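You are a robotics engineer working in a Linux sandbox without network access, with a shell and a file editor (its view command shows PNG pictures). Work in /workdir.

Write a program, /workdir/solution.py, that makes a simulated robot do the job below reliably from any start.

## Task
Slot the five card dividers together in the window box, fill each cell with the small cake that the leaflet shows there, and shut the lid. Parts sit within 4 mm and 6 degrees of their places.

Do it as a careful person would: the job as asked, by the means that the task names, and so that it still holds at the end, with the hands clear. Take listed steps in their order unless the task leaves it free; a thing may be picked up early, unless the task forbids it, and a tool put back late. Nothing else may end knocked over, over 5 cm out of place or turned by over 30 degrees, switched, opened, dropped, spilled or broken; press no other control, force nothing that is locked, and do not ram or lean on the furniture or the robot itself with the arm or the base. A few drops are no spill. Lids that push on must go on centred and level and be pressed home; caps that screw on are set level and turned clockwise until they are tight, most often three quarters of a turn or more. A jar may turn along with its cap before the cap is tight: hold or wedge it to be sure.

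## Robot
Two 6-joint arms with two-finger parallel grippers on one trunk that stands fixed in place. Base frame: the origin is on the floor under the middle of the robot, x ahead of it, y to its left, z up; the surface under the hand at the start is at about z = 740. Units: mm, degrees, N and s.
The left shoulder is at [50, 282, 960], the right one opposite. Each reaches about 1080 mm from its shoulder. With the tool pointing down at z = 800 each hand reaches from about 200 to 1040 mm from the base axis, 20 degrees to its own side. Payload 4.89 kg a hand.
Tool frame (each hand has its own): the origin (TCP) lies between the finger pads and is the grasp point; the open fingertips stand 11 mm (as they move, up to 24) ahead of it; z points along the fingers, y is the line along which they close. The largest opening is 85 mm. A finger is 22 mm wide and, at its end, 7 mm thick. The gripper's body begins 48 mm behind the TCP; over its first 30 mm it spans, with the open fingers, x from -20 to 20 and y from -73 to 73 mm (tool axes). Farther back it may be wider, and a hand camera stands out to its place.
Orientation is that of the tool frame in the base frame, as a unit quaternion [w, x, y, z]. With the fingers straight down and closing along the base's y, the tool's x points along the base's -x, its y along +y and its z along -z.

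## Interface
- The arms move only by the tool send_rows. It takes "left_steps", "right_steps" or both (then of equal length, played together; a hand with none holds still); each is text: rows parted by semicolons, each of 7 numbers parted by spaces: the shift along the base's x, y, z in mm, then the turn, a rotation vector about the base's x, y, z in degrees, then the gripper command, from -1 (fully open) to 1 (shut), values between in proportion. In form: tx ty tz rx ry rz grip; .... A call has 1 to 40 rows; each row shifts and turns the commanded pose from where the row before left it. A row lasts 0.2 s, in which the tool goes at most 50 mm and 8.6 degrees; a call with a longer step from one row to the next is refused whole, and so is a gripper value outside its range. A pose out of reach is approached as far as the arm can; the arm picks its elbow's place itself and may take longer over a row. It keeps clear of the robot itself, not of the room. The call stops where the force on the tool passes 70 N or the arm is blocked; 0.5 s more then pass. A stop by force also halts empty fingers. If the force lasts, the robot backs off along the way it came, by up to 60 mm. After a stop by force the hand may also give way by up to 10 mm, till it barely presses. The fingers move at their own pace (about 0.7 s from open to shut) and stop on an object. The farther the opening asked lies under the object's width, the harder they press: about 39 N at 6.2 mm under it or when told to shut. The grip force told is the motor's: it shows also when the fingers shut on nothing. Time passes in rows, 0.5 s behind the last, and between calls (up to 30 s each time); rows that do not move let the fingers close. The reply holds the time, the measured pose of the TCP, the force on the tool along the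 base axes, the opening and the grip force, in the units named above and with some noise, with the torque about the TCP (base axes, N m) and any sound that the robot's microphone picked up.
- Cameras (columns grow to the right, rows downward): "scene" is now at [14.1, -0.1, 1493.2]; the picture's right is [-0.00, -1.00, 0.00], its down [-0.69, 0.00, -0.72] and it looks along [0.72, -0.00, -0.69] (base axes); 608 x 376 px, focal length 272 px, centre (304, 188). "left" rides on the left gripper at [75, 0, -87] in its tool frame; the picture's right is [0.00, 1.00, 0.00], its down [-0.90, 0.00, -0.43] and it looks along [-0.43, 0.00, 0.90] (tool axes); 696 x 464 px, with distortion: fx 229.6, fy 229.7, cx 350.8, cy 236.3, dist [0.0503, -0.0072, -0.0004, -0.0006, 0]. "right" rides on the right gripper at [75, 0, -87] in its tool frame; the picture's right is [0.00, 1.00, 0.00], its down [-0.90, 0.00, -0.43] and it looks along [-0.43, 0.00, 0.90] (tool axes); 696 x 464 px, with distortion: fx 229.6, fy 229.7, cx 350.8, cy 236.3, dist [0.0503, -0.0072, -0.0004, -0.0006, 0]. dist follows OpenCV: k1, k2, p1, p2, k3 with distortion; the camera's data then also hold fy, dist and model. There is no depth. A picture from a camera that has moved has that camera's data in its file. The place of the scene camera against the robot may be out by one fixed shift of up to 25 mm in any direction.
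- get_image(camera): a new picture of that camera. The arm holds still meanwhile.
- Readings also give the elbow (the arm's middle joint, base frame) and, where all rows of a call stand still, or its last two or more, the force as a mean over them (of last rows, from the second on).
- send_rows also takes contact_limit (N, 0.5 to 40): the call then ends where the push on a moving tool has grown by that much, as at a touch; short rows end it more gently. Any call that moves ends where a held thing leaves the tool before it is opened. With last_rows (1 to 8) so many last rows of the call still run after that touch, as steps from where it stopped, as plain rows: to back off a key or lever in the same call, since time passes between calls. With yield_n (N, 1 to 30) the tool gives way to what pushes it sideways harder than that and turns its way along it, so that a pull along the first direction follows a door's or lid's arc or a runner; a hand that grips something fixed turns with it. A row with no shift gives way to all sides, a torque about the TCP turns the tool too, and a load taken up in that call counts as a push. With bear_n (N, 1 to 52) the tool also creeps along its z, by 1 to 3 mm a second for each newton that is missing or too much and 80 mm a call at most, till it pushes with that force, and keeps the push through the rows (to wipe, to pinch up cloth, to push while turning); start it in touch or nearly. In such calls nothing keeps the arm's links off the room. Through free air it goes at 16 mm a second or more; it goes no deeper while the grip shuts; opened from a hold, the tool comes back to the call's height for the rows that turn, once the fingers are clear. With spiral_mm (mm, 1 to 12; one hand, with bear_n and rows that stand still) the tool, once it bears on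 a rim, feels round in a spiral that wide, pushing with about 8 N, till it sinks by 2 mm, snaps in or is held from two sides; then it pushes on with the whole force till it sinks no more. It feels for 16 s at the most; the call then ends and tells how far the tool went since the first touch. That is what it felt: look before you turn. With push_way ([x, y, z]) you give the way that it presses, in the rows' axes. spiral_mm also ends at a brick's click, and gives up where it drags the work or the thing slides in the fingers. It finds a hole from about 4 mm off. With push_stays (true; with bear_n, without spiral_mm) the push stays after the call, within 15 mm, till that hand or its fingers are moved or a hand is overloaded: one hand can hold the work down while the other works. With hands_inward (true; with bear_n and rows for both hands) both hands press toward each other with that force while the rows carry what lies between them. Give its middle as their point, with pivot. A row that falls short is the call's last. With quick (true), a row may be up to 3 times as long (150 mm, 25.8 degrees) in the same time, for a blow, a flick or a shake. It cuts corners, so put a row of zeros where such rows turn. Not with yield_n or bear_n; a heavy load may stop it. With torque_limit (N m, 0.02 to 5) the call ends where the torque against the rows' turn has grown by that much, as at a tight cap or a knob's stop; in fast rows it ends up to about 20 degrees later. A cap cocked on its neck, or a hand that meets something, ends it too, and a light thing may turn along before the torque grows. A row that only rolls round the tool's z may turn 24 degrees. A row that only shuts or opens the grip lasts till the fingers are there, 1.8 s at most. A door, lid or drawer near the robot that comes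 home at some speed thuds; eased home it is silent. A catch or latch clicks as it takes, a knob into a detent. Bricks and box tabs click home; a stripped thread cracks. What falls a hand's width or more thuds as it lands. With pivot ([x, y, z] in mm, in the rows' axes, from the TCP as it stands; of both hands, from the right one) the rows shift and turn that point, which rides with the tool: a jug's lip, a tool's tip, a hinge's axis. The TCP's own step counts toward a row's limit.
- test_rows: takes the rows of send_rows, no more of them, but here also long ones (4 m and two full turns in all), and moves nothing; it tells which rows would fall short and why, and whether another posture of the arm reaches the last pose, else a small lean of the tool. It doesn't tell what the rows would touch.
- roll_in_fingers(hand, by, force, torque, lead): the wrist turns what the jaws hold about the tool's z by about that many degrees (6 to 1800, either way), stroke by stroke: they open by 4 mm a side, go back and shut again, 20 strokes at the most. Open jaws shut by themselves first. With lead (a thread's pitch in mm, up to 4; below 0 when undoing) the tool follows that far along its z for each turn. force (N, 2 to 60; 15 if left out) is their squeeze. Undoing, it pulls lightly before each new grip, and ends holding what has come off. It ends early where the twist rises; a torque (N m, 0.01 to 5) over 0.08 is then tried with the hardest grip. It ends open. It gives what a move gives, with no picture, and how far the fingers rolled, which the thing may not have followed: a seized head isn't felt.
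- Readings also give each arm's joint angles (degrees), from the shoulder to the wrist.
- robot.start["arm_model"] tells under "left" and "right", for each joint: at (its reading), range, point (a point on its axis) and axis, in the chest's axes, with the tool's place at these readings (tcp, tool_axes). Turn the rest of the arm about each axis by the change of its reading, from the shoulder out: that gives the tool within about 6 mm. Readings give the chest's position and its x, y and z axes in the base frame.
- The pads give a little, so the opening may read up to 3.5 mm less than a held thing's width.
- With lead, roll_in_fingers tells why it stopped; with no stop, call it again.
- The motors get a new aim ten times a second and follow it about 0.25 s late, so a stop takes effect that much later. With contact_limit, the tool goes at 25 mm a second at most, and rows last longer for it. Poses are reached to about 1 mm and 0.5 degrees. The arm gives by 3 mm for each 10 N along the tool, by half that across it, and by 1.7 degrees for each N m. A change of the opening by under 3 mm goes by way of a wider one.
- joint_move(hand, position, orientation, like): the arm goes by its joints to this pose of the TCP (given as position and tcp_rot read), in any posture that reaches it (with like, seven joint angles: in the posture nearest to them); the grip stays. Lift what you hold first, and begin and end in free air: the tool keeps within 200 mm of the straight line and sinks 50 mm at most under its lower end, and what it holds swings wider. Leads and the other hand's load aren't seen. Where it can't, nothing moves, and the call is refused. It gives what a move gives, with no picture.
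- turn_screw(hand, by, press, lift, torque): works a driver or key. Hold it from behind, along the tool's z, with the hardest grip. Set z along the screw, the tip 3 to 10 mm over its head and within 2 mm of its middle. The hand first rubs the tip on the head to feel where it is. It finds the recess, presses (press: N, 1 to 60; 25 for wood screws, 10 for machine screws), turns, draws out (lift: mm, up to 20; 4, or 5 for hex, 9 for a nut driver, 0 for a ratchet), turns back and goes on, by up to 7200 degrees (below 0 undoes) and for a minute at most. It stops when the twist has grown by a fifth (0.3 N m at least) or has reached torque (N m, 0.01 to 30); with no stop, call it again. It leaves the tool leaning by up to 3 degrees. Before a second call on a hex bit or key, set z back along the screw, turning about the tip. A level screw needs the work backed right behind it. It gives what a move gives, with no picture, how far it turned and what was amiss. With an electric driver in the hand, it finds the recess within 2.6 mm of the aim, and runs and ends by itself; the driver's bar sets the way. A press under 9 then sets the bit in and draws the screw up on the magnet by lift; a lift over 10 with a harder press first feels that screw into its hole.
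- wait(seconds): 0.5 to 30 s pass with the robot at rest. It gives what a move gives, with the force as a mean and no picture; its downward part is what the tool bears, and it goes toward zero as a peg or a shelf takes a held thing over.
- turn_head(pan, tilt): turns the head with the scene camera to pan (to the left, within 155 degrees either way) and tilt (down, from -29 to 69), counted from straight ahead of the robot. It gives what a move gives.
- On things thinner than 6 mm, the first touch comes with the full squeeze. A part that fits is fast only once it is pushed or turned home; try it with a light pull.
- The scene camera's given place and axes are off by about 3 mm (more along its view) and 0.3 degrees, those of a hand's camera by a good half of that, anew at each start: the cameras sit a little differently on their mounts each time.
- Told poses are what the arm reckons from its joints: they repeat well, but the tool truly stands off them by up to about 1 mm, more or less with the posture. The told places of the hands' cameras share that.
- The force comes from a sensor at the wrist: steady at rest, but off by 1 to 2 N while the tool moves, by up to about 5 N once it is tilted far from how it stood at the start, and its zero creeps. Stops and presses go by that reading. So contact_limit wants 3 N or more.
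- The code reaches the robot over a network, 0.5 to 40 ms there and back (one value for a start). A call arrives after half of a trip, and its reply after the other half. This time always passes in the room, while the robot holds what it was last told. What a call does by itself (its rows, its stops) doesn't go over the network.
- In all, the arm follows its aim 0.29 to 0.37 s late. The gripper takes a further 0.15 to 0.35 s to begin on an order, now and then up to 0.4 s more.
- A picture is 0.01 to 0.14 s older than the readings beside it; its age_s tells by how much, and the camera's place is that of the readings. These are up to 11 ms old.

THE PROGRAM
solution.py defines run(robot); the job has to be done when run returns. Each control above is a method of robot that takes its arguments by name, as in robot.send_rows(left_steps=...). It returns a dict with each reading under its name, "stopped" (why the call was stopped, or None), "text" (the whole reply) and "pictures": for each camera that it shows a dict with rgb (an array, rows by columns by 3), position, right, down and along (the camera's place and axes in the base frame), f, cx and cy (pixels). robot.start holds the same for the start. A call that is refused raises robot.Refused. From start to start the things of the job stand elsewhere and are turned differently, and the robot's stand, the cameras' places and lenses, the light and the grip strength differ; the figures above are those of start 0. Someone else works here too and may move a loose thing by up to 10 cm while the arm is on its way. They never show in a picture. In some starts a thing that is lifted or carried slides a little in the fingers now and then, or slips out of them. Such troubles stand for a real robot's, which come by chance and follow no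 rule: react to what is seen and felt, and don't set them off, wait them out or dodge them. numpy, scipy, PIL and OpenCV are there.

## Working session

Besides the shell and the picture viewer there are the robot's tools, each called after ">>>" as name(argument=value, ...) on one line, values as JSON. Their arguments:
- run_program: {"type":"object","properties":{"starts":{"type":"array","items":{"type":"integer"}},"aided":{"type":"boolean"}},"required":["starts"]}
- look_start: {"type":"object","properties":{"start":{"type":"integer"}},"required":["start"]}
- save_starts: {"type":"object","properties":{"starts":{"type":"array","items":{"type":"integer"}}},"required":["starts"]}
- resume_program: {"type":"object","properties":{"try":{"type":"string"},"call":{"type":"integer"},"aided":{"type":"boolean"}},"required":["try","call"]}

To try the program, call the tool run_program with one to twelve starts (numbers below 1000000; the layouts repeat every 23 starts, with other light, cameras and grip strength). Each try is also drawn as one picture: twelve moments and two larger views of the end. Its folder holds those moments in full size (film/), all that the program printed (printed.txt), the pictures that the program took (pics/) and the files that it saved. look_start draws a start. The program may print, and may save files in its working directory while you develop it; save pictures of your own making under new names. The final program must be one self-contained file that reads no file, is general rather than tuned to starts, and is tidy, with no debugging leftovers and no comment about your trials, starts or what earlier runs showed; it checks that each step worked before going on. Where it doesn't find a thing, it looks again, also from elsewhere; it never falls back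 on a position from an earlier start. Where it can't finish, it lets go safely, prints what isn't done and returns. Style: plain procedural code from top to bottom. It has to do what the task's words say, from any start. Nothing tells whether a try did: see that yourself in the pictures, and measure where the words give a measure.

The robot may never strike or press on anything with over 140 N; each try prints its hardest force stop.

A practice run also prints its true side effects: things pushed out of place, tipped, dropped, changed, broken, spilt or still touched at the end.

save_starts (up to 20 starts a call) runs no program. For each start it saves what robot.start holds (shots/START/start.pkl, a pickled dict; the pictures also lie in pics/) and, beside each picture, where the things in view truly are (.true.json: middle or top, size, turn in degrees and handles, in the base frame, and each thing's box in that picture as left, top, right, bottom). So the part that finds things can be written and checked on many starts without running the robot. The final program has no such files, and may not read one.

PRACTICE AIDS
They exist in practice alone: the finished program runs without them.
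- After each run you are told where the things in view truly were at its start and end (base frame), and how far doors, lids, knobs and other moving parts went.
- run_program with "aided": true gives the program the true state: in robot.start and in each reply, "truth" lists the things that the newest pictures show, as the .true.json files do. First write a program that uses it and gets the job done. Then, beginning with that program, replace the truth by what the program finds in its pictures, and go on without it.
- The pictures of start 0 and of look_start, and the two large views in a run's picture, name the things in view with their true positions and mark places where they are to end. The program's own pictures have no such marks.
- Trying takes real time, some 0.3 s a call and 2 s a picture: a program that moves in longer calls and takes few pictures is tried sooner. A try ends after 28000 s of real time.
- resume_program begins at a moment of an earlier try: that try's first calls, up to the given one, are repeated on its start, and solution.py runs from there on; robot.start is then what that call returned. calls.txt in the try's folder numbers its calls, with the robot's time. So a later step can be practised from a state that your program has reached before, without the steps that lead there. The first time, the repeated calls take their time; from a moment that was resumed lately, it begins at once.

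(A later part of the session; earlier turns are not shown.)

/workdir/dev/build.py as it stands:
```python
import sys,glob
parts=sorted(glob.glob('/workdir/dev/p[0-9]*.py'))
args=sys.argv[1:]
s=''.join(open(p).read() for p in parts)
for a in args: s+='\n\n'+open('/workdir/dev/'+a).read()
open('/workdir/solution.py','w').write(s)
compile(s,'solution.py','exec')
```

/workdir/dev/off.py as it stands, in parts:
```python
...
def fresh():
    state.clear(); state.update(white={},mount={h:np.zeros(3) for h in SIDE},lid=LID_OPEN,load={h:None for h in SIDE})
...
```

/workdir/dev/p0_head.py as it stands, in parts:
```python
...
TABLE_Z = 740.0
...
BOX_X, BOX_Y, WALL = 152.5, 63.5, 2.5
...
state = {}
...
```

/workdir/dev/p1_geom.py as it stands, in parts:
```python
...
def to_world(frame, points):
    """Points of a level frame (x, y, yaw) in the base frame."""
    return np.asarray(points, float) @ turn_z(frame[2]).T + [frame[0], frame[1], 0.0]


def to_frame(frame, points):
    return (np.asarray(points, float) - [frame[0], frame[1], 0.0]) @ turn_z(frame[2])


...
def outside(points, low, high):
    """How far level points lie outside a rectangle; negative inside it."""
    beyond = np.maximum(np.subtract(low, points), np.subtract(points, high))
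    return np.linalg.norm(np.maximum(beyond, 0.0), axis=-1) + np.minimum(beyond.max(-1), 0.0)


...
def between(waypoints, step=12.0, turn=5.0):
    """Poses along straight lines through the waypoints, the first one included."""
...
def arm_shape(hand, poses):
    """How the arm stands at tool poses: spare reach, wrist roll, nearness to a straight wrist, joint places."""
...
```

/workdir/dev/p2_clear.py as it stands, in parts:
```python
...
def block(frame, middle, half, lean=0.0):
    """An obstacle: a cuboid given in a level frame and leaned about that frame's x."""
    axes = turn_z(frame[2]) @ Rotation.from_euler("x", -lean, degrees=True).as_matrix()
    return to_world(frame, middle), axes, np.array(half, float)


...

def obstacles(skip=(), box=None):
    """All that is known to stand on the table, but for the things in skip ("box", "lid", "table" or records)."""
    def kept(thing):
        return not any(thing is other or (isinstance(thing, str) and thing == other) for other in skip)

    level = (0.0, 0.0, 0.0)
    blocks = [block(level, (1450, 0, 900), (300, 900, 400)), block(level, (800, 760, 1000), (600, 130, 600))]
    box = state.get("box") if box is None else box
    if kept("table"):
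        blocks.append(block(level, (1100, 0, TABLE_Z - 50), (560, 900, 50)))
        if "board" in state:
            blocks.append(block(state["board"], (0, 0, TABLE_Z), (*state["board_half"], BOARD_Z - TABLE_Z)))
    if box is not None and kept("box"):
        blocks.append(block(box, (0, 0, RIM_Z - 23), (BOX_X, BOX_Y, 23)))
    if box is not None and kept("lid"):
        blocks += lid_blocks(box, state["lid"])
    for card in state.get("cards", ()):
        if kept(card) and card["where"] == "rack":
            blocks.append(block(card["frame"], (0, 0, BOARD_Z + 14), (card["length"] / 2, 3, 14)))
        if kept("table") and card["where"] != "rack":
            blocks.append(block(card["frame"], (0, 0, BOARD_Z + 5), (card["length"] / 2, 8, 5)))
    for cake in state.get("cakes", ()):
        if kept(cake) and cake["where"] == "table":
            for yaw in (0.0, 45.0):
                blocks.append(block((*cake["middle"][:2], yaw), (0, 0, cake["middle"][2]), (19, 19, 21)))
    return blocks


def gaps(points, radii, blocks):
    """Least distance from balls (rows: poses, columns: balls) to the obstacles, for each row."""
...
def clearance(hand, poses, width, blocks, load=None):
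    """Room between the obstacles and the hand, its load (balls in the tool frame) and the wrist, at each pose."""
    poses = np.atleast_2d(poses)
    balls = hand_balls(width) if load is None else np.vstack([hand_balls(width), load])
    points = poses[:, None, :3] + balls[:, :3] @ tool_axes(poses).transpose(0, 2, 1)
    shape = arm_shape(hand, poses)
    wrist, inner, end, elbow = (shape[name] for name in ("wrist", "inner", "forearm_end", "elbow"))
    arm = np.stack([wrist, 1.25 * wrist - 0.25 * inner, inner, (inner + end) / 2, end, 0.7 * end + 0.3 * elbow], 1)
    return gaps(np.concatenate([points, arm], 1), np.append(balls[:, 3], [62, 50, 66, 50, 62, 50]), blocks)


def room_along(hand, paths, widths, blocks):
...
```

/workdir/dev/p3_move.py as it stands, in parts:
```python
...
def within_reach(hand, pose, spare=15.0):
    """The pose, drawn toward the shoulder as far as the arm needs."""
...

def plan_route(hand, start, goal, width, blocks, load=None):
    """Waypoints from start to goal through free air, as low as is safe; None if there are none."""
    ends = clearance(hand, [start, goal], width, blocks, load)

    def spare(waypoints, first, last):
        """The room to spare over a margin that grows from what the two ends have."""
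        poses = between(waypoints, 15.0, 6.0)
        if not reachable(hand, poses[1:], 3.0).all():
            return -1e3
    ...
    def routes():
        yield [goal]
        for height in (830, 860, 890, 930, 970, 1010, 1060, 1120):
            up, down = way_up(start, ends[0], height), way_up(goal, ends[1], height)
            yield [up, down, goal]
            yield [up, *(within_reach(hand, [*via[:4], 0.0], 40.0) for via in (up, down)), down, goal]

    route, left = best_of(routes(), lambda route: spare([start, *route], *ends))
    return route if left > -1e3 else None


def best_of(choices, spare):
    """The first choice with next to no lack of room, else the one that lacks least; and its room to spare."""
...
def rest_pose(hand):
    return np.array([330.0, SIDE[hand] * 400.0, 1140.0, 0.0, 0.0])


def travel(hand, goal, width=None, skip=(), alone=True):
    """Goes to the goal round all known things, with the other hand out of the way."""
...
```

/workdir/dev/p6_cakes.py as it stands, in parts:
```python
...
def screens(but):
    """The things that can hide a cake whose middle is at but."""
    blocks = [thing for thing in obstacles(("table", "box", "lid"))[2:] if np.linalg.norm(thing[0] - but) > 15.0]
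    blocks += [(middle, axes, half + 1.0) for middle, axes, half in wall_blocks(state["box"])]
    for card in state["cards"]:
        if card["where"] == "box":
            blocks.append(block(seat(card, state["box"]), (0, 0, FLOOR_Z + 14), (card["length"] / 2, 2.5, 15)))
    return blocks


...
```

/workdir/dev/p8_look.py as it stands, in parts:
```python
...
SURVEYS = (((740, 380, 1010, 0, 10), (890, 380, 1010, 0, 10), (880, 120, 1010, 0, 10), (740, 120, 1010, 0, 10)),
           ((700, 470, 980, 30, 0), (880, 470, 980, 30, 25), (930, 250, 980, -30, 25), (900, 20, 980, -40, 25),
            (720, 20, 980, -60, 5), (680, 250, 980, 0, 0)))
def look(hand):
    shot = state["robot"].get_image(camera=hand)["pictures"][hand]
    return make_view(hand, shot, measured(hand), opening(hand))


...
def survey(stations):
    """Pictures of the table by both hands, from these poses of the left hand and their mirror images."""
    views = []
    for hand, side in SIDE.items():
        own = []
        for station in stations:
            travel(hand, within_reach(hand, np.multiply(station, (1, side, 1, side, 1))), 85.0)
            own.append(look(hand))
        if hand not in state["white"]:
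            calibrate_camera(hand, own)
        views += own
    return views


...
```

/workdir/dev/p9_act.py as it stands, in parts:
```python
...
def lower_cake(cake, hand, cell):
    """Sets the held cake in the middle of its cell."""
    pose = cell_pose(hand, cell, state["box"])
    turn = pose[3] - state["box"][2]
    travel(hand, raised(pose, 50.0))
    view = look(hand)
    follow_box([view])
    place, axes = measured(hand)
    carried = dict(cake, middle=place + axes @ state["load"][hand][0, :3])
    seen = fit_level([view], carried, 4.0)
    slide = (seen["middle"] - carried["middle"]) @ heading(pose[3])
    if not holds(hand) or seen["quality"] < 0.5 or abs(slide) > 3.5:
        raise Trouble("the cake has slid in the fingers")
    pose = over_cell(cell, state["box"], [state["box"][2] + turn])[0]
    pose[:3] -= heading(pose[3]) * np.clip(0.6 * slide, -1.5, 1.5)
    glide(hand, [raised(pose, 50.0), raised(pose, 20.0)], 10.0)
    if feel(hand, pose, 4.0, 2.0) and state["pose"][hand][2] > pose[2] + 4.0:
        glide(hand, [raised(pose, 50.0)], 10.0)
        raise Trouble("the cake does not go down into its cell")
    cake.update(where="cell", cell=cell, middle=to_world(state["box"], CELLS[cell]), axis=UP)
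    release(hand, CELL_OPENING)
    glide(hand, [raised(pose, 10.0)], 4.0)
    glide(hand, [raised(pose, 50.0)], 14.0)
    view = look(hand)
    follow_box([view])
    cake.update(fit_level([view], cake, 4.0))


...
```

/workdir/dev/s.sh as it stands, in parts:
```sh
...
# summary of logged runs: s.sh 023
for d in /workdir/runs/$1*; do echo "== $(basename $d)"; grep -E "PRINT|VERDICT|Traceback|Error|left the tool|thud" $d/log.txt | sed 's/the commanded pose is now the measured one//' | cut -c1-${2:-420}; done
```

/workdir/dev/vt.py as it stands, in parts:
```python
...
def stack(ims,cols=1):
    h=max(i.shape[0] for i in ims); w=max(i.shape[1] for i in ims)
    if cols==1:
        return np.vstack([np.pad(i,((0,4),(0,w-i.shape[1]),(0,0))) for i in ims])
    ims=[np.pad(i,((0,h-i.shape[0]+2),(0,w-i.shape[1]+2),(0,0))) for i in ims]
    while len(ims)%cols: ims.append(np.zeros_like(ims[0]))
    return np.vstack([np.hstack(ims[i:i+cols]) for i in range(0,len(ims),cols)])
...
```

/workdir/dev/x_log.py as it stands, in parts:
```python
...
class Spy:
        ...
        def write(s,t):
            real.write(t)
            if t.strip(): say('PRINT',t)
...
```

```bash
cd /workdir; for s in 97 100 107; do grep -A9 "shut_lid" runs/026_start$s/log.txt | sed 's/stopped in row.*asked;.*heard/ ... heard/' | cut -c1-600; done; grep -h "= lift_cake" runs/026_start*/log.txt | awk '{printf "%s/%s ",$(NF-2),$NF}'; echo; tail -12 runs/026_start97/calls.txt | cut -c1-200
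```

```text
 450   588  shut_lid
 453   594   fit_frame 1 [793.2  45.8 -78.2] moved [-0.6 -1.9  0.3] q0.65 TRUE(windo [793.  46. 775.] yaw-78 t0) TRUE(long  [793.  45. 769.] yaw-78 t0) TRUE(short [786.  74. 769.] yaw12 t2)
 458   618   rows left [677.9 124.4 815.2] F [0.4 1.2 4.1] w 70.8 g 1.5  heard: thud
 461   622  VERDICT n=15 lo(1.0,-0.2,0 y0 t0) sh(1.2,0.2,0 y-1 t0) sh(1.2,-1.1,0 y0 t2) sh(0.4,-1.2,0 y0 t1) sh(1.8,-0.8,0 y0 t0) ste(0.3,0.9,0 t0) ste(0.8,0.0,0 t0) ses(1.0,-0.3,0 t0) ses(0.3,-0.4,0 t0) coc(0.3,-0.4,0 t0) coc(0.7,0.2,0 t0) cho(0.9,1.2,0 t0) cho(0.9,-0.1,0 t0) yam(1.9,-0.3,0 t0) yam(-0.1,-1.2,0 t0)
 476   608  shut_lid
 478   611   fit_frame 1 [732.1  31.2  88. ] moved [0.7 1.  0. ] q0.64 TRUE(windo [731.  30. 775.] yaw88 t0) TRUE(long  [731.  29. 769.] yaw88 t0) TRUE(short [732.  59. 769.] yaw-2 t0)
 483   635   rows left [829.8  27.7 815.3] F [ 0.5 -0.3  4.3] w 70.4 g 1.3 
 486   639  VERDICT n=15 lo(-1.0,-0.0,0 y0 t0) sh(-0.0,-0.2,0 y1 t1) sh(-0.0,-0.1,0 y0 t3) sh(-1.0,0.0,0 y0 t0) sh(-0.9,0.1,0 y0 t0) ste(-0.2,0.8,0 t0) ste(0.0,-0.2,0 t0) ses(3.1,-0.0,0 t0) ses(0.9,-0.1,0 t0) coc(1.0,-1.9,0 t0) coc(-1.9,-1.1,0 t0) cho(0.2,-0.9,0 t0) cho(-0.0,-0.9,0 t0) yam(-0.1,1.2,0 t0) yam(-0.8,0.2,0 t0)
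 686   886  shut_lid
 689   892   fit_frame 1 [745.1  75.8 137.8] moved [-0.6  2.3  0.3] q0.59 TRUE(windo [745.  76. 775.] yaw138 t0) TRUE(long  [746.  75. 769.] yaw-42 t0) TRUE(short [723.  95. 769.] yaw47 t0)
 694   920   rows left [811.2 148.  815.3] F [-0.7  0.2  3.5] w 71.3 g 1.1  heard: thud
 697   924  VERDICT n=15 lo(-0.7,-0.7,0 y0 t0) sh(-0.6,0.3,0 y0 t1) sh(-1.1,0.1,0 y0 t0) sh(-0.9,0.7,0 y-1 t0) sh(-0.8,-0.2,0 y0 t0) ste(0.4,-1.7,0 t0) ste(1.0,1.5,0 t0) ses(-0.3,0.7,0 t0) ses(0.7,1.7,0 t0) coc(0.5,-0.9,0 t0) coc(0.1,-1.3,0 t0) cho(-1.3,0.5,0 t1) cho(0.3,-0.7,0 t0) yam(-0.9,-0.1,0 t0) yam(-0.5,-1.1,0 t0)
40.9/0.8 40.9/0.5 40.3/0.2 40.0/0.0 40.3/0.8 40.9/1.0 40.9/0.4 40.9/0.9 40.0/0.9 40.0/0.7 40.3/0.0 40.3/1.0 40.3/0.6 40.9/0.9 40.3/1.2 39.1/0.9 41.2/1.6 40.3/0.4 40.3/0.3 40.0/1.3 39.1/1.2 40.9/0.5 40.3/1.0 40.3/0.5 39.7/1.2 40.3/0.2 40.3/1.2 39.1/0.5 38.9/0.8 40.3/1.0 40.9/1.1 40.9/0.0 39.1/0.9 40.3/0.6 39.1/0.6 40.9/0.2 40.0/0.5 40.8/0.7 40.8/0.9 40.4/0.5 40.8/0.3 40.4/0.4 40.8/0.7 41.2/0.9 40.4/0.3 40.4/0.6 40.8/1.5 40.8/1.3 40.0/0.7 40.4/0.4 40.8/1.2 40.0/0.9 
451 750.6 s send_rows
452 755.4 s send_rows
453 755.4 s get_image
454 757.1 s send_rows
455 765.7 s send_rows
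456 774.4 s send_rows
457 776.2 s send_rows
458 780.5 s send_rows
459 782.1 s send_rows
460 785.8 s send_rows
461 786.6 s send_rows
462 786.7 s get_image
```

```bash
cd /workdir; python3 - <<'E'
import re
def sub(path,old,new,count=1):
    s=open(path).read(); assert s.count(old)>=1,(path,old); open(path,'w').write(s.replace(old,new,count))
sub('dev/p2_clear.py','''def obstacles(skip=(), box=None):''','''def room_blocks():
    """The leaflet and the wall behind the table, and the wall on its left with the door's lever.

    The table stands in that corner, so they are reckoned from the board, and kept wide of until it is found.
    """
    corner = (*state["board"][:2], 0.0) if "board" in state else (780.0, -80.0, 0.0)
    return [block(corner, (665, 0, 900), (300, 900, 400)), block(corner, (-200, 875, 1000), (900, 200, 700)),
            block(corner, (-300, 660, 1045), (80, 40, 22))]


def obstacles(skip=(), box=None):''')
sub('dev/p2_clear.py','''    level = (0.0, 0.0, 0.0)
    blocks = [block(level, (1450, 0, 900), (300, 900, 400)), block(level, (800, 760, 1000), (600, 130, 600))]
    box = state.get("box") if box is None else box
    if kept("table"):
        blocks.append(block(level, (1100, 0, TABLE_Z - 50), (560, 900, 50)))
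''','''    blocks = []
    box = state.get("box") if box is None else box
    if kept("table"):
        blocks += room_blocks() + [block(np.zeros(3), (1100, 0, TABLE_Z - 50), (560, 900, 50))]
''')
sub('dev/p6_cakes.py','''obstacles(("table", "box", "lid"))[2:] if''','''obstacles(("table", "box", "lid")) if''')
sub('dev/p2_clear.py','''    arm = np.stack([wrist, 1.25 * wrist - 0.25 * inner, inner, (inner + end) / 2, end, 0.7 * end + 0.3 * elbow], 1)
    return gaps(np.concatenate([points, arm], 1), np.append(balls[:, 3], [62, 50, 66, 50, 62, 50]), blocks)''','''    arm = np.stack([wrist, 1.25 * wrist - 0.25 * inner, inner, (inner + end) / 2, end,
                    *(end + part * (elbow - end) for part in (0.15, 0.3, 0.5, 1.0))], 1)
    radii = np.append(balls[:, 3], [62, 50, 66, 50, 66, 54, 50, 50, 70])
    return gaps(np.concatenate([points, arm], 1), radii, blocks)''')
sub('dev/p3_move.py','''def plan_route(hand, start, goal, width, blocks, load=None):''','''def ways_round(start, goal):
    """Chains of poses between two of one height that lead round the box and its lid, or in over its front wall."""
    box, ahead = state["box"], -BOX_Y - 50.0
    porch, chains = (to_frame(box, goal[:3])[0], ahead, goal[2]), []
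    for side in (-1, 1):
        front, back = [(side * (BOX_X + 100.0), y, goal[2]) for y in (ahead, 240.0)]
        chains += [[front], [back], [back, front], [front, back], [front, porch], [back, front, porch]]
    return [np.column_stack([to_world(box, chain), np.linspace(start[3:], goal[3:], len(chain) + 1)[1:]])
            for chain in [[porch]] + chains]


def carrying_cost(waypoints):
    """Things are best carried low, by a short way, and as little as can be over the box."""
    places = between(waypoints, 10.0, 1e3)[:, :3]
    over_box = outside(to_frame(state["box"], places)[:, :2], (-BOX_X, -BOX_Y), (BOX_X, BOX_Y)) < 20.0
    return len(places) + 6.0 * over_box.sum() + 0.5 * places[:, 2].max()


def plan_route(hand, start, goal, width, blocks, load=None):''')
sub('dev/p3_move.py','''            yield [up, *(within_reach(hand, [*via[:4], 0.0], 40.0) for via in (up, down)), down, goal]

    route, left = best_of(routes(), lambda route: spare([start, *route], *ends))''','''            yield [up, *(within_reach(hand, [*via[:4], 0.0], 40.0) for via in (up, down)), down, goal]
            if load is not None and height < 950:
                yield from ([up, *chain, down, goal] for chain in ways_round(up, down))

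    choices = routes() if load is None else sorted(routes(), key=lambda route: carrying_cost([start, *route]))
    route, left = best_of(choices, lambda route: spare([start, *route], *ends))''')
sub('dev/p8_look.py','''        for station in stations:
            travel(hand, within_reach(hand, np.multiply(station, (1, side, 1, side, 1))), 85.0)
            own.append(look(hand))''','''        for station in stations:
            pose = within_reach(hand, np.multiply(station, (1, side, 1, side, 1)))
            while clearance(hand, pose, 85.0, room_blocks())[0] < 25.0:
                pose[:2] -= (5.0, 15.0)
            travel(hand, pose, 85.0)
            own.append(look(hand))''')
sub('dev/p9_act.py','seen["quality"] < 0.5 or abs(slide)','seen["quality"] < 0.3 or abs(slide)')
E
cat dev/e_plan.py; cat > /tmp/t.py <<'E'
exec(open('/workdir/dev/off.py').read())
fresh()
for st in SURVEYS:
    for s in st: print(s, clearance('left',within_reach('left',s),85,room_blocks()))
print(clearance('left',rest_pose('left'),85,room_blocks()), arm_shape('left',rest_pose('left'))['forearm_end'])
state['board']=np.array([788,-70,0.])
print(clearance('left',[[637,309,814,90,-19],[637,309,784,90,0]],58,room_blocks()),arm_shape('left',[637,309,814,90,-19]))
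E
python3 /tmp/t.py
```

```text
exec(open('/workdir/dev/off.py').read())
import json
def layout(s):
    T={}
    for f in glob.glob(f'/workdir/shots/{s}/pics/*.true.json'):
        d=json.load(open(f)); d=d if isinstance(d,list) else d.get('things',d)
        for t in d: T[(t['name'],tuple(t['centre']))]=t
    T=list(T.values()); fresh(); state['box']=tbox(T)
    L=[t for t in T if t['name']=='long divider'][0]['centre']
    state['board']=np.array([L[0],L[1]+190,0.]); state['board_half']=np.array([159.,360.])
    state['cards']=[{'frame':np.array([L[0]-75*(k>0),L[1]-38*k,0.]),'length':SHORT_CARD if k else LONG_CARD,'slot':(0,*SLOTS)[k],'where':'rack'} for k in range(5)]
    state['cakes']=[]; rng=np.random.default_rng(s)
    for t in tcakes(T):
        az=90 if 10<t['tilt']<40 else rng.uniform(0,360)
        state['cakes'].append({'kind':t['name'].split()[0],'middle':np.array(t['centre']),'where':'table','axis':leaned(t['tilt']*heading(az)[:2])})
    state['kinds']=[k for k in KINDS for _ in (0,1)]
def do_shift(c,boxes,fetchers):
    r=plan_shift(c,boxes,fetchers)
    if r is None: print('   NO SHIFT',c['kind'],c['middle'],round(tilt_of(c))); return False
    h,g,d=r; A=tool_axes(d)@tool_axes(g).T; t0=tilt_of(c)
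    c['middle']=d[:3]+A@(c['middle']-g[:3]); c['axis']=A@c['axis']
    if tilt_of(c)<15: c['axis']=UP
    log.append('%s%d>%d(%d,%d)'%(h[0],t0,tilt_of(c),g[4],d[4])); return True
for s in (map(int,sys.argv[1:]) if sys.argv[1:] else range(23)):
    layout(s); t0=time.time(); b0=state['box'].copy(); log=[]
    r=plan_box()
    if r is None: print(s,'NO BOX PLAN'); continue
    box,first=r; t1=time.time()
    for c in first: do_shift(c,np.linspace(b0,box,8),list(SIDE))
    dr=plan_drag(b0,box) if not np.allclose(b0,box) else 0
    state['box']=box; log.append('|')
    P=[plan_card(c,box) for c in state['cards']]
    for c in state['cards']: c['where']='box'
    for c in state['cakes']:
        for _ in range(4):
            if tilt_of(c)>10 and not do_shift(c,[box],list(SIDE)): break
    log.append('|')
    for cell,k in enumerate(state['kinds']):
        hs=cell_hands(cell,box); cs=[c for c in state['cakes'] if c['kind']==k and c['where']=='table']
        ok=[c for c in cs if plain_grip(c,hs)]
        if not ok: 
            ok=[c for c in cs if do_shift(c,[box],hs)][:1] if len(cs)==1 else [cs[0] if do_shift(cs[0],[box],hs) else cs[1]]
        if ok: ok[0]['where']='box'
    print(s,b0.astype(int),'->',(box-b0).astype(int),'drag',dr and (dr[0][0],dr[2].astype(int).tolist()),'cards',[p and int(p[1][2]) for p in P],*log,'%.0f+%.0fs'%(t1-t0,time.time()-t1),flush=True)
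(740, 380, 1010, 0, 10) [37.98]
(890, 380, 1010, 0, 10) [34.7]
(880, 120, 1010, 0, 10) [1000.]
(740, 120, 1010, 0, 10) [1000.]
(700, 470, 980, 30, 0) [-34.33]
(880, 470, 980, 30, 25) [1.88]
(930, 250, 980, -30, 25) [1000.]
(900, 20, 980, -40, 25) [1000.]
(720, 20, 980, -60, 5) [1000.]
(680, 250, 980, 0, 0) [1000.]
[127.09] [[ 185.15  471.76 1382.  ]]
[-11.08  52.1 ] {'spare': array([346.19]), 'span': array([470.81]), 'roll': array([79.21]), 'bend': array([0.95]), 'link_up': array([-0.06]), 'link_out': array([1.]), 'wrist': array([[ 637.  ,  387.79, 1042.82]]), 'inner': array([[ 538.77,  370.09, 1048.91]]), 'forearm_end': array([[ 516.25,  495.08, 1048.91]]), 'elbow': array([[ 253.28,  454.82, 1336.9 ]])}
```

```bash
cd /workdir; sed -i 's/block(corner, (-300, 660, 1045), (80, 40, 22))/block(corner, (-300, 660, 1045), (85, 58, 30))/' dev/p2_clear.py; (python3 dev/e_plan.py 0 1 2 3 4 5 6 7 8 9 10 11 > /tmp/a.txt &  python3 dev/e_plan.py 12 13 14 15 16 17 18 19 20 21 22 > /tmp/b.txt; wait); cat /tmp/a.txt /tmp/b.txt | cut -c1-260
```

```text
0 [835  80  94] -> [-135   92   20] drag ('l', [0, -180, 0]) cards [0, 0, 0, 0, -8] l0>0(36,36) l0>0(41,41) | l179>76(36,-67) l76>0(31,-45) | l0>0(-9,-9) 1+1s
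1 [795  72   1] -> [-51 -32  10] drag ('l', [0, -180, 0]) cards [0, 0, 0, 0, 0] | r180>76(41,-63) l76>0(31,-45) | l0>0(-9,-9) l0>0(21,21) r0>0(-9,-9) 1+1s
2 [834 -54 164] -> [-69  53  90] drag ('l', [0, -180, 0]) cards [24, 0, 0, 0, 0] l0>0(-9,-9) | | r0>0(-9,-9) 2+1s
3 [840  -5 -93] -> [-36   0 -20] drag ('l', [0, 0, 0]) cards [16, 8, 0, 0, 0] | | 2+1s
4 [866 -70 -90] -> [-122   15  -70] drag ('l', [0, 0, 0]) cards [-16, 0, 0, 0, 0] l0>0(-9,-9) r0>0(-9,-9) | | 2+2s
5 [893  76   1] -> [-94 -31 -80] drag ('l', [-55, 0, 0]) cards [0, 0, 0, 0, 0] l0>0(36,36) r0>0(-4,-4) | l137>137(-14,-14) l137>75(21,-40) l75>0(21,-54) l23>0(1,-22) | 1+1s
6 [ 917 -137  175] -> [-143  127  -40] drag ('r', [55, -180, 0]) cards [-24, 0, 0, 0, 0] l0>0(-9,-9) l0>0(-9,-9) | l180>180(-19,-19) l180>76(-64,40) l76>0(-44,32) l180>180(-9,-9) r180>75(36,-68) r75>0(-44,31) | r0>0(26,26) 2+6s
7 [912 142   4] -> [-133  -47  -70] drag ('l', [-55, 0, 0]) cards [0, 0, 0, 0, 0] l0>0(-9,-9) l0>0(31,31) l0>0(-9,-9) l0>0(-9,-9) | l180>81(41,-58) r81>0(-49,32) | 1+2s
8 [889  68  89] -> [-160  -23   10] drag ('l', [55, -180, 30]) cards [0, 0, 0, 0, 0] l0>0(11,11) | l180>76(41,-63) l76>0(-44,32) | 1+1s
9 [866 -20 -90] -> [-47  15 -20] drag ('l', [0, 0, 0]) cards [0, 8, 0, 0, 0] l0>0(-9,-9) | | 2+1s
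10 [862 -63 -90] -> [-75  74  20] drag ('l', [0, 0, 0]) cards [0, 0, 0, 0, 0] l0>0(-9,-9) | l180>76(36,-68) l76>0(-39,37) r180>76(36,-68) r76>0(31,-45) | 2+2s
11 [900 110 -94] -> [-154  -51  -80] drag ('l', [0, 0, 0]) cards [0, 0, 0, 0, 0] l0>0(-9,-9) l0>0(-9,-9) | | l0>0(21,21) 2+2s
12 [866 130 -90] -> [-107    0   20] drag ('l', [0, 0, 0]) cards [0, 0, 0, 0, 0] l0>0(-9,-9) l0>0(-9,-9) l0>0(-9,-9) | l76>0(31,-45) | l0>0(-19,-19) 2+2s
13 [912  29  69] -> [-168   46 -100] drag ('r', [-110, 0, 15]) cards [0, 0, 0, 0, 0] l0>0(6,6) | | r0>0(-14,-14) 1+1s
14 [934  29 128] -> [-190  121   20] drag ('l', [110, -180, 0]) cards [0, 0, 0, 0, 0] l0>0(-9,-9) | l75>0(-44,31) | r0>0(26,26) r0>0(26,26) 2+1s
15 [822  27 157] -> [-78  63 -20] drag ('l', [0, -180, 0]) cards [-16, 0, 0, 0, 0] | l21>0(1,-20) l180>76(41,-63) l76>0(-44,32) l137>137(-34,-34) l137>75(21,-40) l75>0(26,-49) | 1+1s
16 [866 -20 -90] -> [-32   0  20] drag ('l', [0, 0, 0]) cards [0, 0, 0, 0, 0] | l180>76(41,-63) l76>0(-44,32) | 2+1s
17 [ 879 -112   27] -> [-75  72  80] drag ('r', [0, -180, 0]) cards [-24, -8, 0, 0, 0] | l75>0(11,-64) l179>76(36,-67) l76>0(-44,32) | l0>0(-9,-9) l0>0(-9,-9) l0>0(16,16) 1+1s
18 [894  96 148] -> [-146   15   30] drag ('l', [55, -180, 0]) cards [0, 0, 0, 0, 0] l0>0(1,1) l0>0(-4,-4) | l23>0(1,-22) | l0>0(21,21) r0>0(-4,-4) 2+2s
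19 [839 100  -4] -> [-95  -5   0] drag ('l', [-55, -180, 0]) cards [0, 0, 0, 0, 8] | | r0>0(-9,-9) r0>0(-14,-14) 1+1s
20 [ 826  -68 -130] -> [-52  43  20] drag ('l', [0, 0, 0]) cards [8, 0, 0, 0, 0] | l180>75(36,-68) l75>0(-44,31) l180>76(41,-63) l76>0(21,-55) l23>0(1,-22) | 2+1s
21 [899 -49  84] -> [-140  -51  -50] drag ('r', [-110, -180, -15]) cards [0, 0, 0, 0, 0] l0>0(11,11) l0>0(-9,-9) | | l0>0(26,26) 2+2s
22 [ 928 -168  180] -> [-139  113   70] drag ('r', [55, -180, 0]) cards [24, 0, 0, 0, 0] r0>0(-9,-9) l0>0(-9,-9) r0>0(-9,-9) | | l0>0(-9,-9) 2+2s
```

```bash
cd /workdir; cat > dev/s.sh <<'E'
#!/bin/bash
# summary of logged runs: s.sh 023
for d in /workdir/runs/$1*; do echo "== $(basename $d)"; grep -E "PRINT|VERDICT|Traceback|Error|left the tool|thud" $d/log.txt | grep -v "stopped in row 1 .*left the tool" | grep -v "PRINT Trouble:$" | sed 's/; the commanded pose is now the measured one//; s/stopped in row//' | cut -c1-${2:-420}; done
E
python3 dev/build.py x_log.py
```

```text
(no output)
```

>>> run_program(starts=[112,115,116,117,121,122,125,129], aided=true)

```text
start 112: the program ran to its end; ended at 800 s after 457 calls; force stops 0; side effects: none; picture: runs/027_start112/film.png
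truly, at the start (base frame, mm): window box middle [826.0, -68.0, 775.0], turned -130.0 degrees; long divider middle [788.0, -260.0, 766.0], turned 0.0 degrees; short divider middle [713.0, -298.0, 766.0], turned 0.0 degrees; short divider middle [713.0, -336.0, 766.0], turned 0.0 degrees; short divider middle [713.0, -374.0, 766.0], turned 0.0 degrees; short divider middle [713.0, -412.0, 766.0], turned 0.0 degrees; steamed cake middle [779.0, 365.0, 759.0], turned 84.0 degrees; steamed cake middle [679.0, 181.0, 771.0], turned -52.0 degrees; sesame ball middle [872.0, -475.0, 759.0], turned -19.0 degrees; sesame ball middle [712.0, 278.0, 771.0], turned 173.0 degrees; coconut cake middle [905.0, 356.0, 759.0], turned 171.0 degrees; coconut cake middle [673.0, -501.0, 759.0], turned -65.0 degrees; chocolate cake middle [911.0, 220.0, 771.0], turned 14.0 degrees; chocolate cake middle [637.0, 310.0, 764.0], turned 85.0 degrees; yam cake middle [787.0, -504.0, 759.0], turned 24.0 degrees; yam cake middle [985.0, -325.0, 759.0], turned -154.0 degrees
truly, at the end (base frame, mm): window box middle [764.0, -29.0, 775.0], turned -109.0 degrees; long divider middle [764.0, -28.0, 769.0], turned 71.0 degrees; short divider middle [793.0, 57.0, 769.0], turned -19.0 degrees; short divider middle [774.0, 0.0, 769.0], turned -19.0 degrees; short divider middle [754.0, -57.0, 769.0], turned -19.0 degrees; short divider middle [735.0, -113.0, 769.0], turned -19.0 degrees; steamed cake middle [774.0, 94.0, 774.0], turned -2.0 degrees; steamed cake middle [833.0, 74.0, 774.0], turned 4.0 degrees; sesame ball middle [814.0, 17.0, 774.0], turned -23.0 degrees; sesame ball middle [754.0, 37.0, 774.0], turned 166.0 degrees; coconut cake middle [735.0, -19.0, 774.0], turned -85.0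 degrees; coconut cake middle [794.0, -39.0, 774.0], turned -69.0 degrees; chocolate cake middle [716.0, -76.0, 774.0], turned 8.0 degrees; chocolate cake middle [775.0, -96.0, 774.0], turned 79.0 degrees; yam cake middle [754.0, -154.0, 774.0], turned -39.0 degrees; yam cake middle [698.0, -132.0, 774.0], turned -127.0 degrees
truly, parts that move: door lever turns from 0 (shut) to 40 (open) degrees: -0 at the start, -0 to -0 on the way, -0 at the end; window box lid turns from 0 (shut) to 125 (open) degrees: 125.7 at the start, 125.7 to 128.6 on the way, 128.6 at the end; door turns from 0 (shut) to 100 (open) degrees: 0 at the start, 0 to 0 on the way, 0 at the end

start 115: the program ran to its end; ended at 912 s after 497 calls; force stops 0; side effects: none; picture: runs/027_start115/film.png
truly, at the start (base frame, mm): window box middle [835.0, 80.0, 775.0], turned 94.0 degrees; long divider middle [774.0, -108.0, 766.0], turned 0.0 degrees; short divider middle [699.0, -146.0, 766.0], turned 0.0 degrees; short divider middle [698.0, -184.0, 766.0], turned 0.0 degrees; short divider middle [698.0, -222.0, 766.0], turned 0.0 degrees; short divider middle [698.0, -260.0, 766.0], turned 0.0 degrees; steamed cake middle [888.0, 464.0, 759.0], turned 85.0 degrees; steamed cake middle [777.0, 373.0, 771.0], turned 27.0 degrees; sesame ball middle [899.0, -212.0, 771.0], turned 158.0 degrees; sesame ball middle [686.0, 217.0, 771.0], turned 58.0 degrees; coconut cake middle [1004.0, 360.0, 759.0], turned -13.0 degrees; coconut cake middle [716.0, -309.0, 759.0], turned -138.0 degrees; chocolate cake middle [703.0, 115.0, 771.0], turned -119.0 degrees; chocolate cake middle [701.0, 389.0, 771.0], turned -12.0 degrees; yam cake middle [686.0, -43.0, 771.0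], turned 151.0 degrees; yam cake middle [844.0, -349.0, 759.0], turned -87.0 degrees
truly, at the end (base frame, mm): window box middle [704.0, 175.0, 775.0], turned 114.0 degrees; long divider middle [705.0, 175.0, 769.0], turned -66.0 degrees; short divider middle [741.0, 93.0, 769.0], turned 25.0 degrees; short divider middle [717.0, 147.0, 769.0], turned 24.0 degrees; short divider middle [692.0, 202.0, 769.0], turned 24.0 degrees; short divider middle [668.0, 256.0, 769.0], turned -156.0 degrees; steamed cake middle [781.0, 79.0, 774.0], turned 140.0 degrees; steamed cake middle [726.0, 54.0, 774.0], turned -84.0 degrees; sesame ball middle [701.0, 107.0, 774.0], turned 38.0 degrees; sesame ball middle [757.0, 135.0, 774.0], turned 51.0 degrees; coconut cake middle [676.0, 161.0, 774.0], turned 164.0 degrees; coconut cake middle [733.0, 188.0, 774.0], turned 157.0 degrees; chocolate cake middle [709.0, 242.0, 774.0], turned -127.0 degrees; chocolate cake middle [652.0, 216.0, 774.0], turned -109.0 degrees; yam cake middle [684.0, 298.0, 774.0], turned -154.0 degrees; yam cake middle [627.0, 271.0, 774.0], turned 74.0 degrees
truly, parts that move: door turns from 0 (shut) to 100 (open) degrees: 0 at the start, 0 to 0 on the way, 0 at the end; window box lid turns from 0 (shut) to 125 (open) degrees: 127.6 at the start, 127.6 to 127.6 on the way, 127.6 at the end
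Trouble: the cake has slid in the fingers

start 116: the program ran to its end; ended at 1038 s after 627 calls; force stops 0; side effects: none; picture: runs/027_start116/film.png
truly, at the start (base frame, mm): window box middle [795.0, 72.0, 775.0], turned 1.0 degrees; long divider middle [788.0, -60.0, 766.0], turned 0.0 degrees; short divider middle [713.0, -98.0, 766.0], turned 0.0 degrees; short divider middle [713.0, -136.0, 766.0], turned 0.0 degrees; short divider middle [713.0, -174.0, 766.0], turned 0.0 degrees; short divider middle [713.0, -212.0, 766.0], turned 0.0 degrees; steamed cake middle [653.0, 317.0, 771.0], turned -24.0 degrees; steamed cake middle [740.0, 215.0, 771.0], turned 43.0 degrees; sesame ball middle [939.0, -168.0, 771.0], turned 11.0 degrees; sesame ball middle [972.0, 413.0, 759.0], turned -47.0 degrees; coconut cake middle [724.0, 350.0, 771.0], turned -66.0 degrees; coconut cake middle [836.0, -306.0, 759.0], turned 156.0 degrees; chocolate cake middle [920.0, 339.0, 771.0], turned 86.0 degrees; chocolate cake middle [655.0, 249.0, 771.0], turned -103.0 degrees; yam cake middle [764.0, -260.0, 759.0], turned -40.0 degrees; yam cake middle [913.0, -304.0, 759.0], turned -76.0 degrees
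truly, at the end (base frame, mm): window box middle [744.0, 76.0, 775.0], turned 2.0 degrees; long divider middle [744.0, 76.0, 769.0], turned 2.0 degrees; short divider middle [654.0, 73.0, 769.0], turned -88.0 degrees; short divider middle [714.0, 75.0, 769.0], turned -97.0 degrees; short divider middle [774.0, 77.0, 769.0], turned -82.0 degrees; short divider middle [834.0, 79.0, 769.0], turned -88.0 degrees; steamed cake middle [624.0, 103.0, 774.0], turned 144.0 degrees; steamed cake middle [625.0, 42.0, 774.0], turned -53.0 degrees; sesame ball middle [685.0, 102.0, 774.0], turned 73.0 degrees; sesame ball middle [685.0, 43.0, 774.0], turned -106.0 degrees; coconut cake middle [755.0, 48.0, 776.0], turned -21.0 degrees; coconut cake middle [745.0, 106.0, 774.0], turned -142.0 degrees; chocolate cake middle [920.0, 339.0, 771.0], turned 86.0 degrees; chocolate cake middle [655.0, 249.0, 771.0], turned -103.0 degrees; yam cake middle [764.0, -260.0, 759.0], turned -40.0 degrees; yam cake middle [721.0, -350.0, 759.0], turned 30.0 degrees
truly, parts that move: window box lid turns from 0 (shut) to 125 (open) degrees: 125.7 at the start, 125.7 to 128.2 on the way, 128.2 at the end
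Trouble: the left hand was stopped: stopped in row 3 (left hand): the held thing left the tool; the commanded pose is now the measured one
Trouble: the left hand was stopped: stopped in row 35 (left hand): the held thing left the tool; the commanded pose is now the measured one
Trouble: no coconut cake can be brought to its cell
Trouble: no coconut cake can be brought to its cell
Trouble: no coconut cake can be brought to its cell
Trouble: no coconut cake can be brought to its cell
Trouble: no coconut cake can be brought to its cell
Not done: no coconut cake can be brought to its cell

start 117: the program ran to its end; ended at 615 s after 348 calls; force stops 0; side effects: none; picture: runs/027_start117/film.png
truly, at the start (base frame, mm): window box middle [834.0, -54.0, 775.0], turned 164.0 degrees; long divider middle [779.0, -206.0, 766.0], turned 0.0 degrees; short divider middle [704.0, -243.0, 766.0], turned 0.0 degrees; short divider middle [704.0, -281.0, 766.0], turned 0.0 degrees; short divider middle [704.0, -319.0, 766.0], turned 0.0 degrees; short divider middle [703.0, -357.0, 766.0], turned 0.0 degrees; steamed cake middle [943.0, 336.0, 771.0], turned 118.0 degrees; steamed cake middle [818.0, 279.0, 771.0], turned -158.0 degrees; sesame ball middle [889.0, -289.0, 771.0], turned -82.0 degrees; sesame ball middle [902.0, 243.0, 771.0], turned -131.0 degrees; coconut cake middle [712.0, 227.0, 771.0], turned 37.0 degrees; coconut cake middle [772.0, -422.0, 759.0], turned 24.0 degrees; chocolate cake middle [757.0, 132.0, 771.0], turned -8.0 degrees; chocolate cake middle [667.0, 93.0, 771.0], turned -68.0 degrees; yam cake middle [992.0, -293.0, 759.0], turned -46.0 degrees; yam cake middle [927.0, -424.0, 759.0], turned 164.0 degrees
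truly, at the end (base frame, mm): window box middle [730.0, 3.0, 775.0], turned -165.0 degrees; long divider middle [729.0, 3.0, 769.0], turned 15.0 degrees; short divider middle [816.0, 26.0, 769.0], turned -76.0 degrees; short divider middle [758.0, 11.0, 769.0], turned -75.0 degrees; short divider middle [700.0, -5.0, 769.0], turned -75.0 degrees; short divider middle [642.0, -20.0, 769.0], turned -75.0 degrees; steamed cake middle [839.0, 64.0, 774.0], turned 179.0 degrees; steamed cake middle [854.0, 4.0, 774.0], turned 171.0 degrees; sesame ball middle [780.0, 49.0, 774.0], turned -141.0 degrees; sesame ball middle [796.0, -12.0, 774.0], turned -175.0 degrees; coconut cake middle [738.0, -26.0, 774.0], turned -9.0 degrees; coconut cake middle [722.0, 33.0, 774.0], turned -36.0 degrees; chocolate cake middle [680.0, -43.0, 774.0], turned -56.0 degrees; chocolate cake middle [665.0, 16.0, 774.0], turned -82.0 degrees; yam cake middle [607.0, 2.0, 774.0], turned -56.0 degrees; yam cake middle [620.0, -58.0, 774.0], turned 46.0 degrees
truly, parts that move: window box lid turns from 0 (shut) to 125 (open) degrees: 126.1 at the start, 126.1 to 127.9 on the way, 127.9 at the end; door turns from 0 (shut) to 100 (open) degrees: 0 at the start, 0 to 0 on the way, 0 at the end

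start 121: the program ran to its end; ended at 1274 s after 687 calls; force stops 0; side effects: none; picture: runs/027_start121/film.png
truly, at the start (base frame, mm): window box middle [917.0, -137.0, 775.0], turned 175.0 degrees; long divider middle [788.0, -260.0, 766.0], turned 0.0 degrees; short divider middle [713.0, -298.0, 766.0], turned 0.0 degrees; short divider middle [713.0, -336.0, 766.0], turned 0.0 degrees; short divider middle [713.0, -374.0, 766.0], turned 0.0 degrees; short divider middle [713.0, -412.0, 766.0], turned 0.0 degrees; steamed cake middle [715.0, -57.0, 771.0], turned 170.0 degrees; steamed cake middle [638.0, 250.0, 771.0], turned 156.0 degrees; sesame ball middle [918.0, -351.0, 771.0], turned -78.0 degrees; sesame ball middle [1020.0, 199.0, 759.0], turned -97.0 degrees; coconut cake middle [851.0, 217.0, 771.0], turned 60.0 degrees; coconut cake middle [674.0, -146.0, 771.0], turned 73.0 degrees; chocolate cake middle [867.0, 362.0, 759.0], turned -98.0 degrees; chocolate cake middle [756.0, 259.0, 771.0], turned 82.0 degrees; yam cake middle [649.0, -465.0, 759.0], turned 134.0 degrees; yam cake middle [785.0, -22.0, 771.0], turned 105.0 degrees
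truly, at the end (base frame, mm): window box middle [774.0, -10.0, 775.0], turned 136.0 degrees; long divider middle [775.0, -10.0, 769.0], turned -44.0 degrees; short divider middle [839.0, -73.0, 769.0], turned 46.0 degrees; short divider middle [796.0, -31.0, 769.0], turned 46.0 degrees; short divider middle [754.0, 11.0, 769.0], turned 45.0 degrees; short divider middle [711.0, 53.0, 769.0], turned 45.0 degrees; steamed cake middle [882.0, -71.0, 774.0], turned 173.0 degrees; steamed cake middle [840.0, -116.0, 774.0], turned 80.0 degrees; sesame ball middle [799.0, -73.0, 774.0], turned 175.0 degrees; sesame ball middle [839.0, -30.0, 774.0], turned 123.0 degrees; coconut cake middle [753.0, -32.0, 774.0], turned -47.0 degrees; coconut cake middle [796.0, 12.0, 774.0], turned 98.0 degrees; chocolate cake middle [710.0, 10.0, 774.0], turned 11.0 degrees; chocolate cake middle [755.0, 54.0, 774.0], turned 96.0 degrees; yam cake middle [667.0, 50.0, 774.0], turned -91.0 degrees; yam cake middle [712.0, 96.0, 774.0], turned -167.0 degrees
truly, parts that move: door turns from 0 (shut) to 100 (open) degrees: 0 at the start, 0 to 0 on the way, 0 at the end; window box lid turns from 0 (shut) to 125 (open) degrees: 126.7 at the start, 126.7 to 127.8 on the way, 127.8 at the end; door lever turns from 0 (shut) to 40 (open) degrees: -0 at the start, -0 to -0 on the way, -0 at the end
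Trouble: the left hand was stopped: stopped in row 7 (left hand): the held thing left the tool; the commanded pose is now the measured one
Trouble: the left hand was stopped: stopped in row 1 (left hand): the held thing left the tool; the commanded pose is now the measured one

start 122: the program ran to its end; ended at 912 s after 516 calls; force stops 0; side effects: none; picture: runs/027_start122/film.png
truly, at the start (base frame, mm): window box middle [912.0, 142.0, 775.0], turned 4.0 degrees; long divider middle [838.0, -110.0, 766.0], turned 0.0 degrees; short divider middle [763.0, -148.0, 766.0], turned 0.0 degrees; short divider middle [763.0, -186.0, 766.0], turned 0.0 degrees; short divider middle [763.0, -224.0, 766.0], turned 0.0 degrees; short divider middle [763.0, -262.0, 766.0], turned 0.0 degrees; steamed cake middle [896.0, 461.0, 759.0], turned 167.0 degrees; steamed cake middle [827.0, 513.0, 759.0], turned -10.0 degrees; sesame ball middle [801.0, -2.0, 771.0], turned 2.0 degrees; sesame ball middle [741.0, 259.0, 771.0], turned 133.0 degrees; coconut cake middle [869.0, 353.0, 771.0], turned 159.0 degrees; coconut cake middle [916.0, 24.0, 771.0], turned -94.0 degrees; chocolate cake middle [711.0, 158.0, 771.0], turned 150.0 degrees; chocolate cake middle [720.0, 376.0, 771.0], turned 59.0 degrees; yam cake middle [978.0, -300.0, 759.0], turned 18.0 degrees; yam cake middle [733.0, -57.0, 771.0], turned -167.0 degrees
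truly, at the end (base frame, mm): window box middle [774.0, 90.0, 775.0], turned -65.0 degrees; long divider middle [774.0, 90.0, 769.0], turned -65.0 degrees; short divider middle [737.0, 172.0, 769.0], turned 25.0 degrees; short divider middle [762.0, 118.0, 769.0], turned 25.0 degrees; short divider middle [787.0, 63.0, 769.0], turned 25.0 degrees; short divider middle [811.0, 9.0, 769.0], turned 25.0 degrees; steamed cake middle [751.0, 212.0, 774.0], turned -50.0 degrees; steamed cake middle [697.0, 188.0, 774.0], turned 133.0 degrees; sesame ball middle [777.0, 157.0, 774.0], turned -2.0 degrees; sesame ball middle [721.0, 132.0, 774.0], turned 128.0 degrees; coconut cake middle [803.0, 103.0, 774.0], turned -161.0 degrees; coconut cake middle [746.0, 77.0, 774.0], turned -85.0 degrees; chocolate cake middle [771.0, 23.0, 774.0], turned -47.0 degrees; chocolate cake middle [828.0, 50.0, 774.0], turned 51.0 degrees; yam cake middle [852.0, -7.0, 774.0], turned -61.0 degrees; yam cake middle [795.0, -33.0, 774.0], turned 81.0 degrees
truly, parts that move: window box lid turns from 0 (shut) to 125 (open) degrees: 125.8 at the start, 125.8 to 128.7 on the way, 128.7 at the end; door turns from 0 (shut) to 100 (open) degrees: 0 at the start, 0 to 0 on the way, 0 at the end

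start 125: the program ran to its end; ended at 476 s after 225 calls; force stops 0; side effects: none; picture: runs/027_start125/film.png
truly, at the start (base frame, mm): window box middle [862.0, -63.0, 775.0], turned -90.0 degrees; long divider middle [786.0, -253.0, 766.0], turned 0.0 degrees; short divider middle [711.0, -292.0, 766.0], turned 0.0 degrees; short divider middle [712.0, -330.0, 766.0], turned 0.0 degrees; short divider middle [712.0, -368.0, 766.0], turned 0.0 degrees; short divider middle [712.0, -406.0, 766.0], turned 0.0 degrees; steamed cake middle [642.0, 279.0, 771.0], turned -24.0 degrees; steamed cake middle [660.0, -91.0, 771.0], turned 63.0 degrees; sesame ball middle [842.0, -508.0, 759.0], turned -94.0 degrees; sesame ball middle [916.0, 363.0, 759.0], turned 82.0 degrees; coconut cake middle [759.0, 210.0, 771.0], turned -127.0 degrees; coconut cake middle [902.0, -443.0, 759.0], turned 0.0 degrees; chocolate cake middle [737.0, -24.0, 771.0], turned 52.0 degrees; chocolate cake middle [771.0, 316.0, 759.0], turned -55.0 degrees; yam cake middle [728.0, -163.0, 771.0], turned 119.0 degrees; yam cake middle [1024.0, -337.0, 759.0], turned -52.0 degrees
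truly, at the end (base frame, mm): window box middle [862.0, -63.0, 775.0], turned -90.0 degrees; long divider middle [786.0, -253.0, 766.0], turned 0.0 degrees; short divider middle [711.0, -292.0, 766.0], turned 0.0 degrees; short divider middle [712.0, -330.0, 766.0], turned 0.0 degrees; short divider middle [712.0, -368.0, 766.0], turned 0.0 degrees; short divider middle [712.0, -406.0, 766.0], turned 0.0 degrees; steamed cake middle [642.0, 279.0, 771.0], turned -24.0 degrees; steamed cake middle [660.0, -91.0, 771.0], turned 63.0 degrees; sesame ball middle [842.0, -508.0, 759.0], turned -94.0 degrees; sesame ball middle [916.0, 363.0, 759.0], turned 82.0 degrees; coconut cake middle [759.0, 210.0, 771.0], turned -127.0 degrees; coconut cake middle [902.0, -443.0, 759.0], turned 0.0 degrees; chocolate cake middle [737.0, -24.0, 771.0], turned 52.0 degrees; chocolate cake middle [771.0, 316.0, 759.0], turned -55.0 degrees; yam cake middle [728.0, -163.0, 771.0], turned 119.0 degrees; yam cake middle [1024.0, -337.0, 759.0], turned -52.0 degrees
Trouble: the leaflet cannot be read
Trouble: the leaflet cannot be read
Trouble: the leaflet cannot be read
Trouble: the leaflet cannot be read
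Trouble: the leaflet cannot be read
Not done: the leaflet cannot be read

start 129: the program ran to its end; ended at 900 s after 485 calls; force stops 0; side effects: none; picture: runs/027_start129/film.png
truly, at the start (base frame, mm): window box middle [934.0, 29.0, 775.0], turned 128.0 degrees; long divider middle [788.0, -160.0, 766.0], turned 0.0 degrees; short divider middle [713.0, -198.0, 766.0], turned 0.0 degrees; short divider middle [713.0, -236.0, 766.0], turned 0.0 degrees; short divider middle [713.0, -274.0, 766.0], turned 0.0 degrees; short divider middle [713.0, -312.0, 766.0], turned 0.0 degrees; steamed cake middle [640.0, 409.0, 759.0], turned 123.0 degrees; steamed cake middle [637.0, 21.0, 771.0], turned -40.0 degrees; sesame ball middle [744.0, -45.0, 771.0], turned 46.0 degrees; sesame ball middle [748.0, 366.0, 771.0], turned 4.0 degrees; coconut cake middle [658.0, -67.0, 771.0], turned 53.0 degrees; coconut cake middle [865.0, -397.0, 759.0], turned -151.0 degrees; chocolate cake middle [918.0, 427.0, 761.0], turned -5.0 degrees; chocolate cake middle [758.0, 245.0, 771.0], turned 64.0 degrees; yam cake middle [739.0, -378.0, 759.0], turned 145.0 degrees; yam cake middle [636.0, -371.0, 759.0], turned -148.0 degrees
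truly, at the end (base frame, mm): window box middle [744.0, 123.0, 775.0], turned 178.0 degrees; long divider middle [745.0, 123.0, 769.0], turned -2.0 degrees; short divider middle [835.0, 121.0, 769.0], turned -91.0 degrees; short divider middle [775.0, 122.0, 769.0], turned 88.0 degrees; short divider middle [715.0, 123.0, 769.0], turned 89.0 degrees; short divider middle [655.0, 125.0, 769.0], turned 89.0 degrees; steamed cake middle [862.0, 91.0, 774.0], turned 125.0 degrees; steamed cake middle [866.0, 151.0, 774.0], turned 5.0 degrees; sesame ball middle [805.0, 153.0, 774.0], turned 73.0 degrees; sesame ball middle [803.0, 90.0, 774.0], turned -57.0 degrees; coconut cake middle [745.0, 155.0, 774.0], turned 93.0 degrees; coconut cake middle [744.0, 92.0, 774.0], turned 149.0 degrees; chocolate cake middle [688.0, 157.0, 774.0], turned -139.0 degrees; chocolate cake middle [683.0, 93.0, 774.0], turned 2.0 degrees; yam cake middle [626.0, 159.0, 774.0], turned -80.0 degrees; yam cake middle [623.0, 95.0, 774.0], turned 27.0 degrees
Trouble: a cake is not where it was
```

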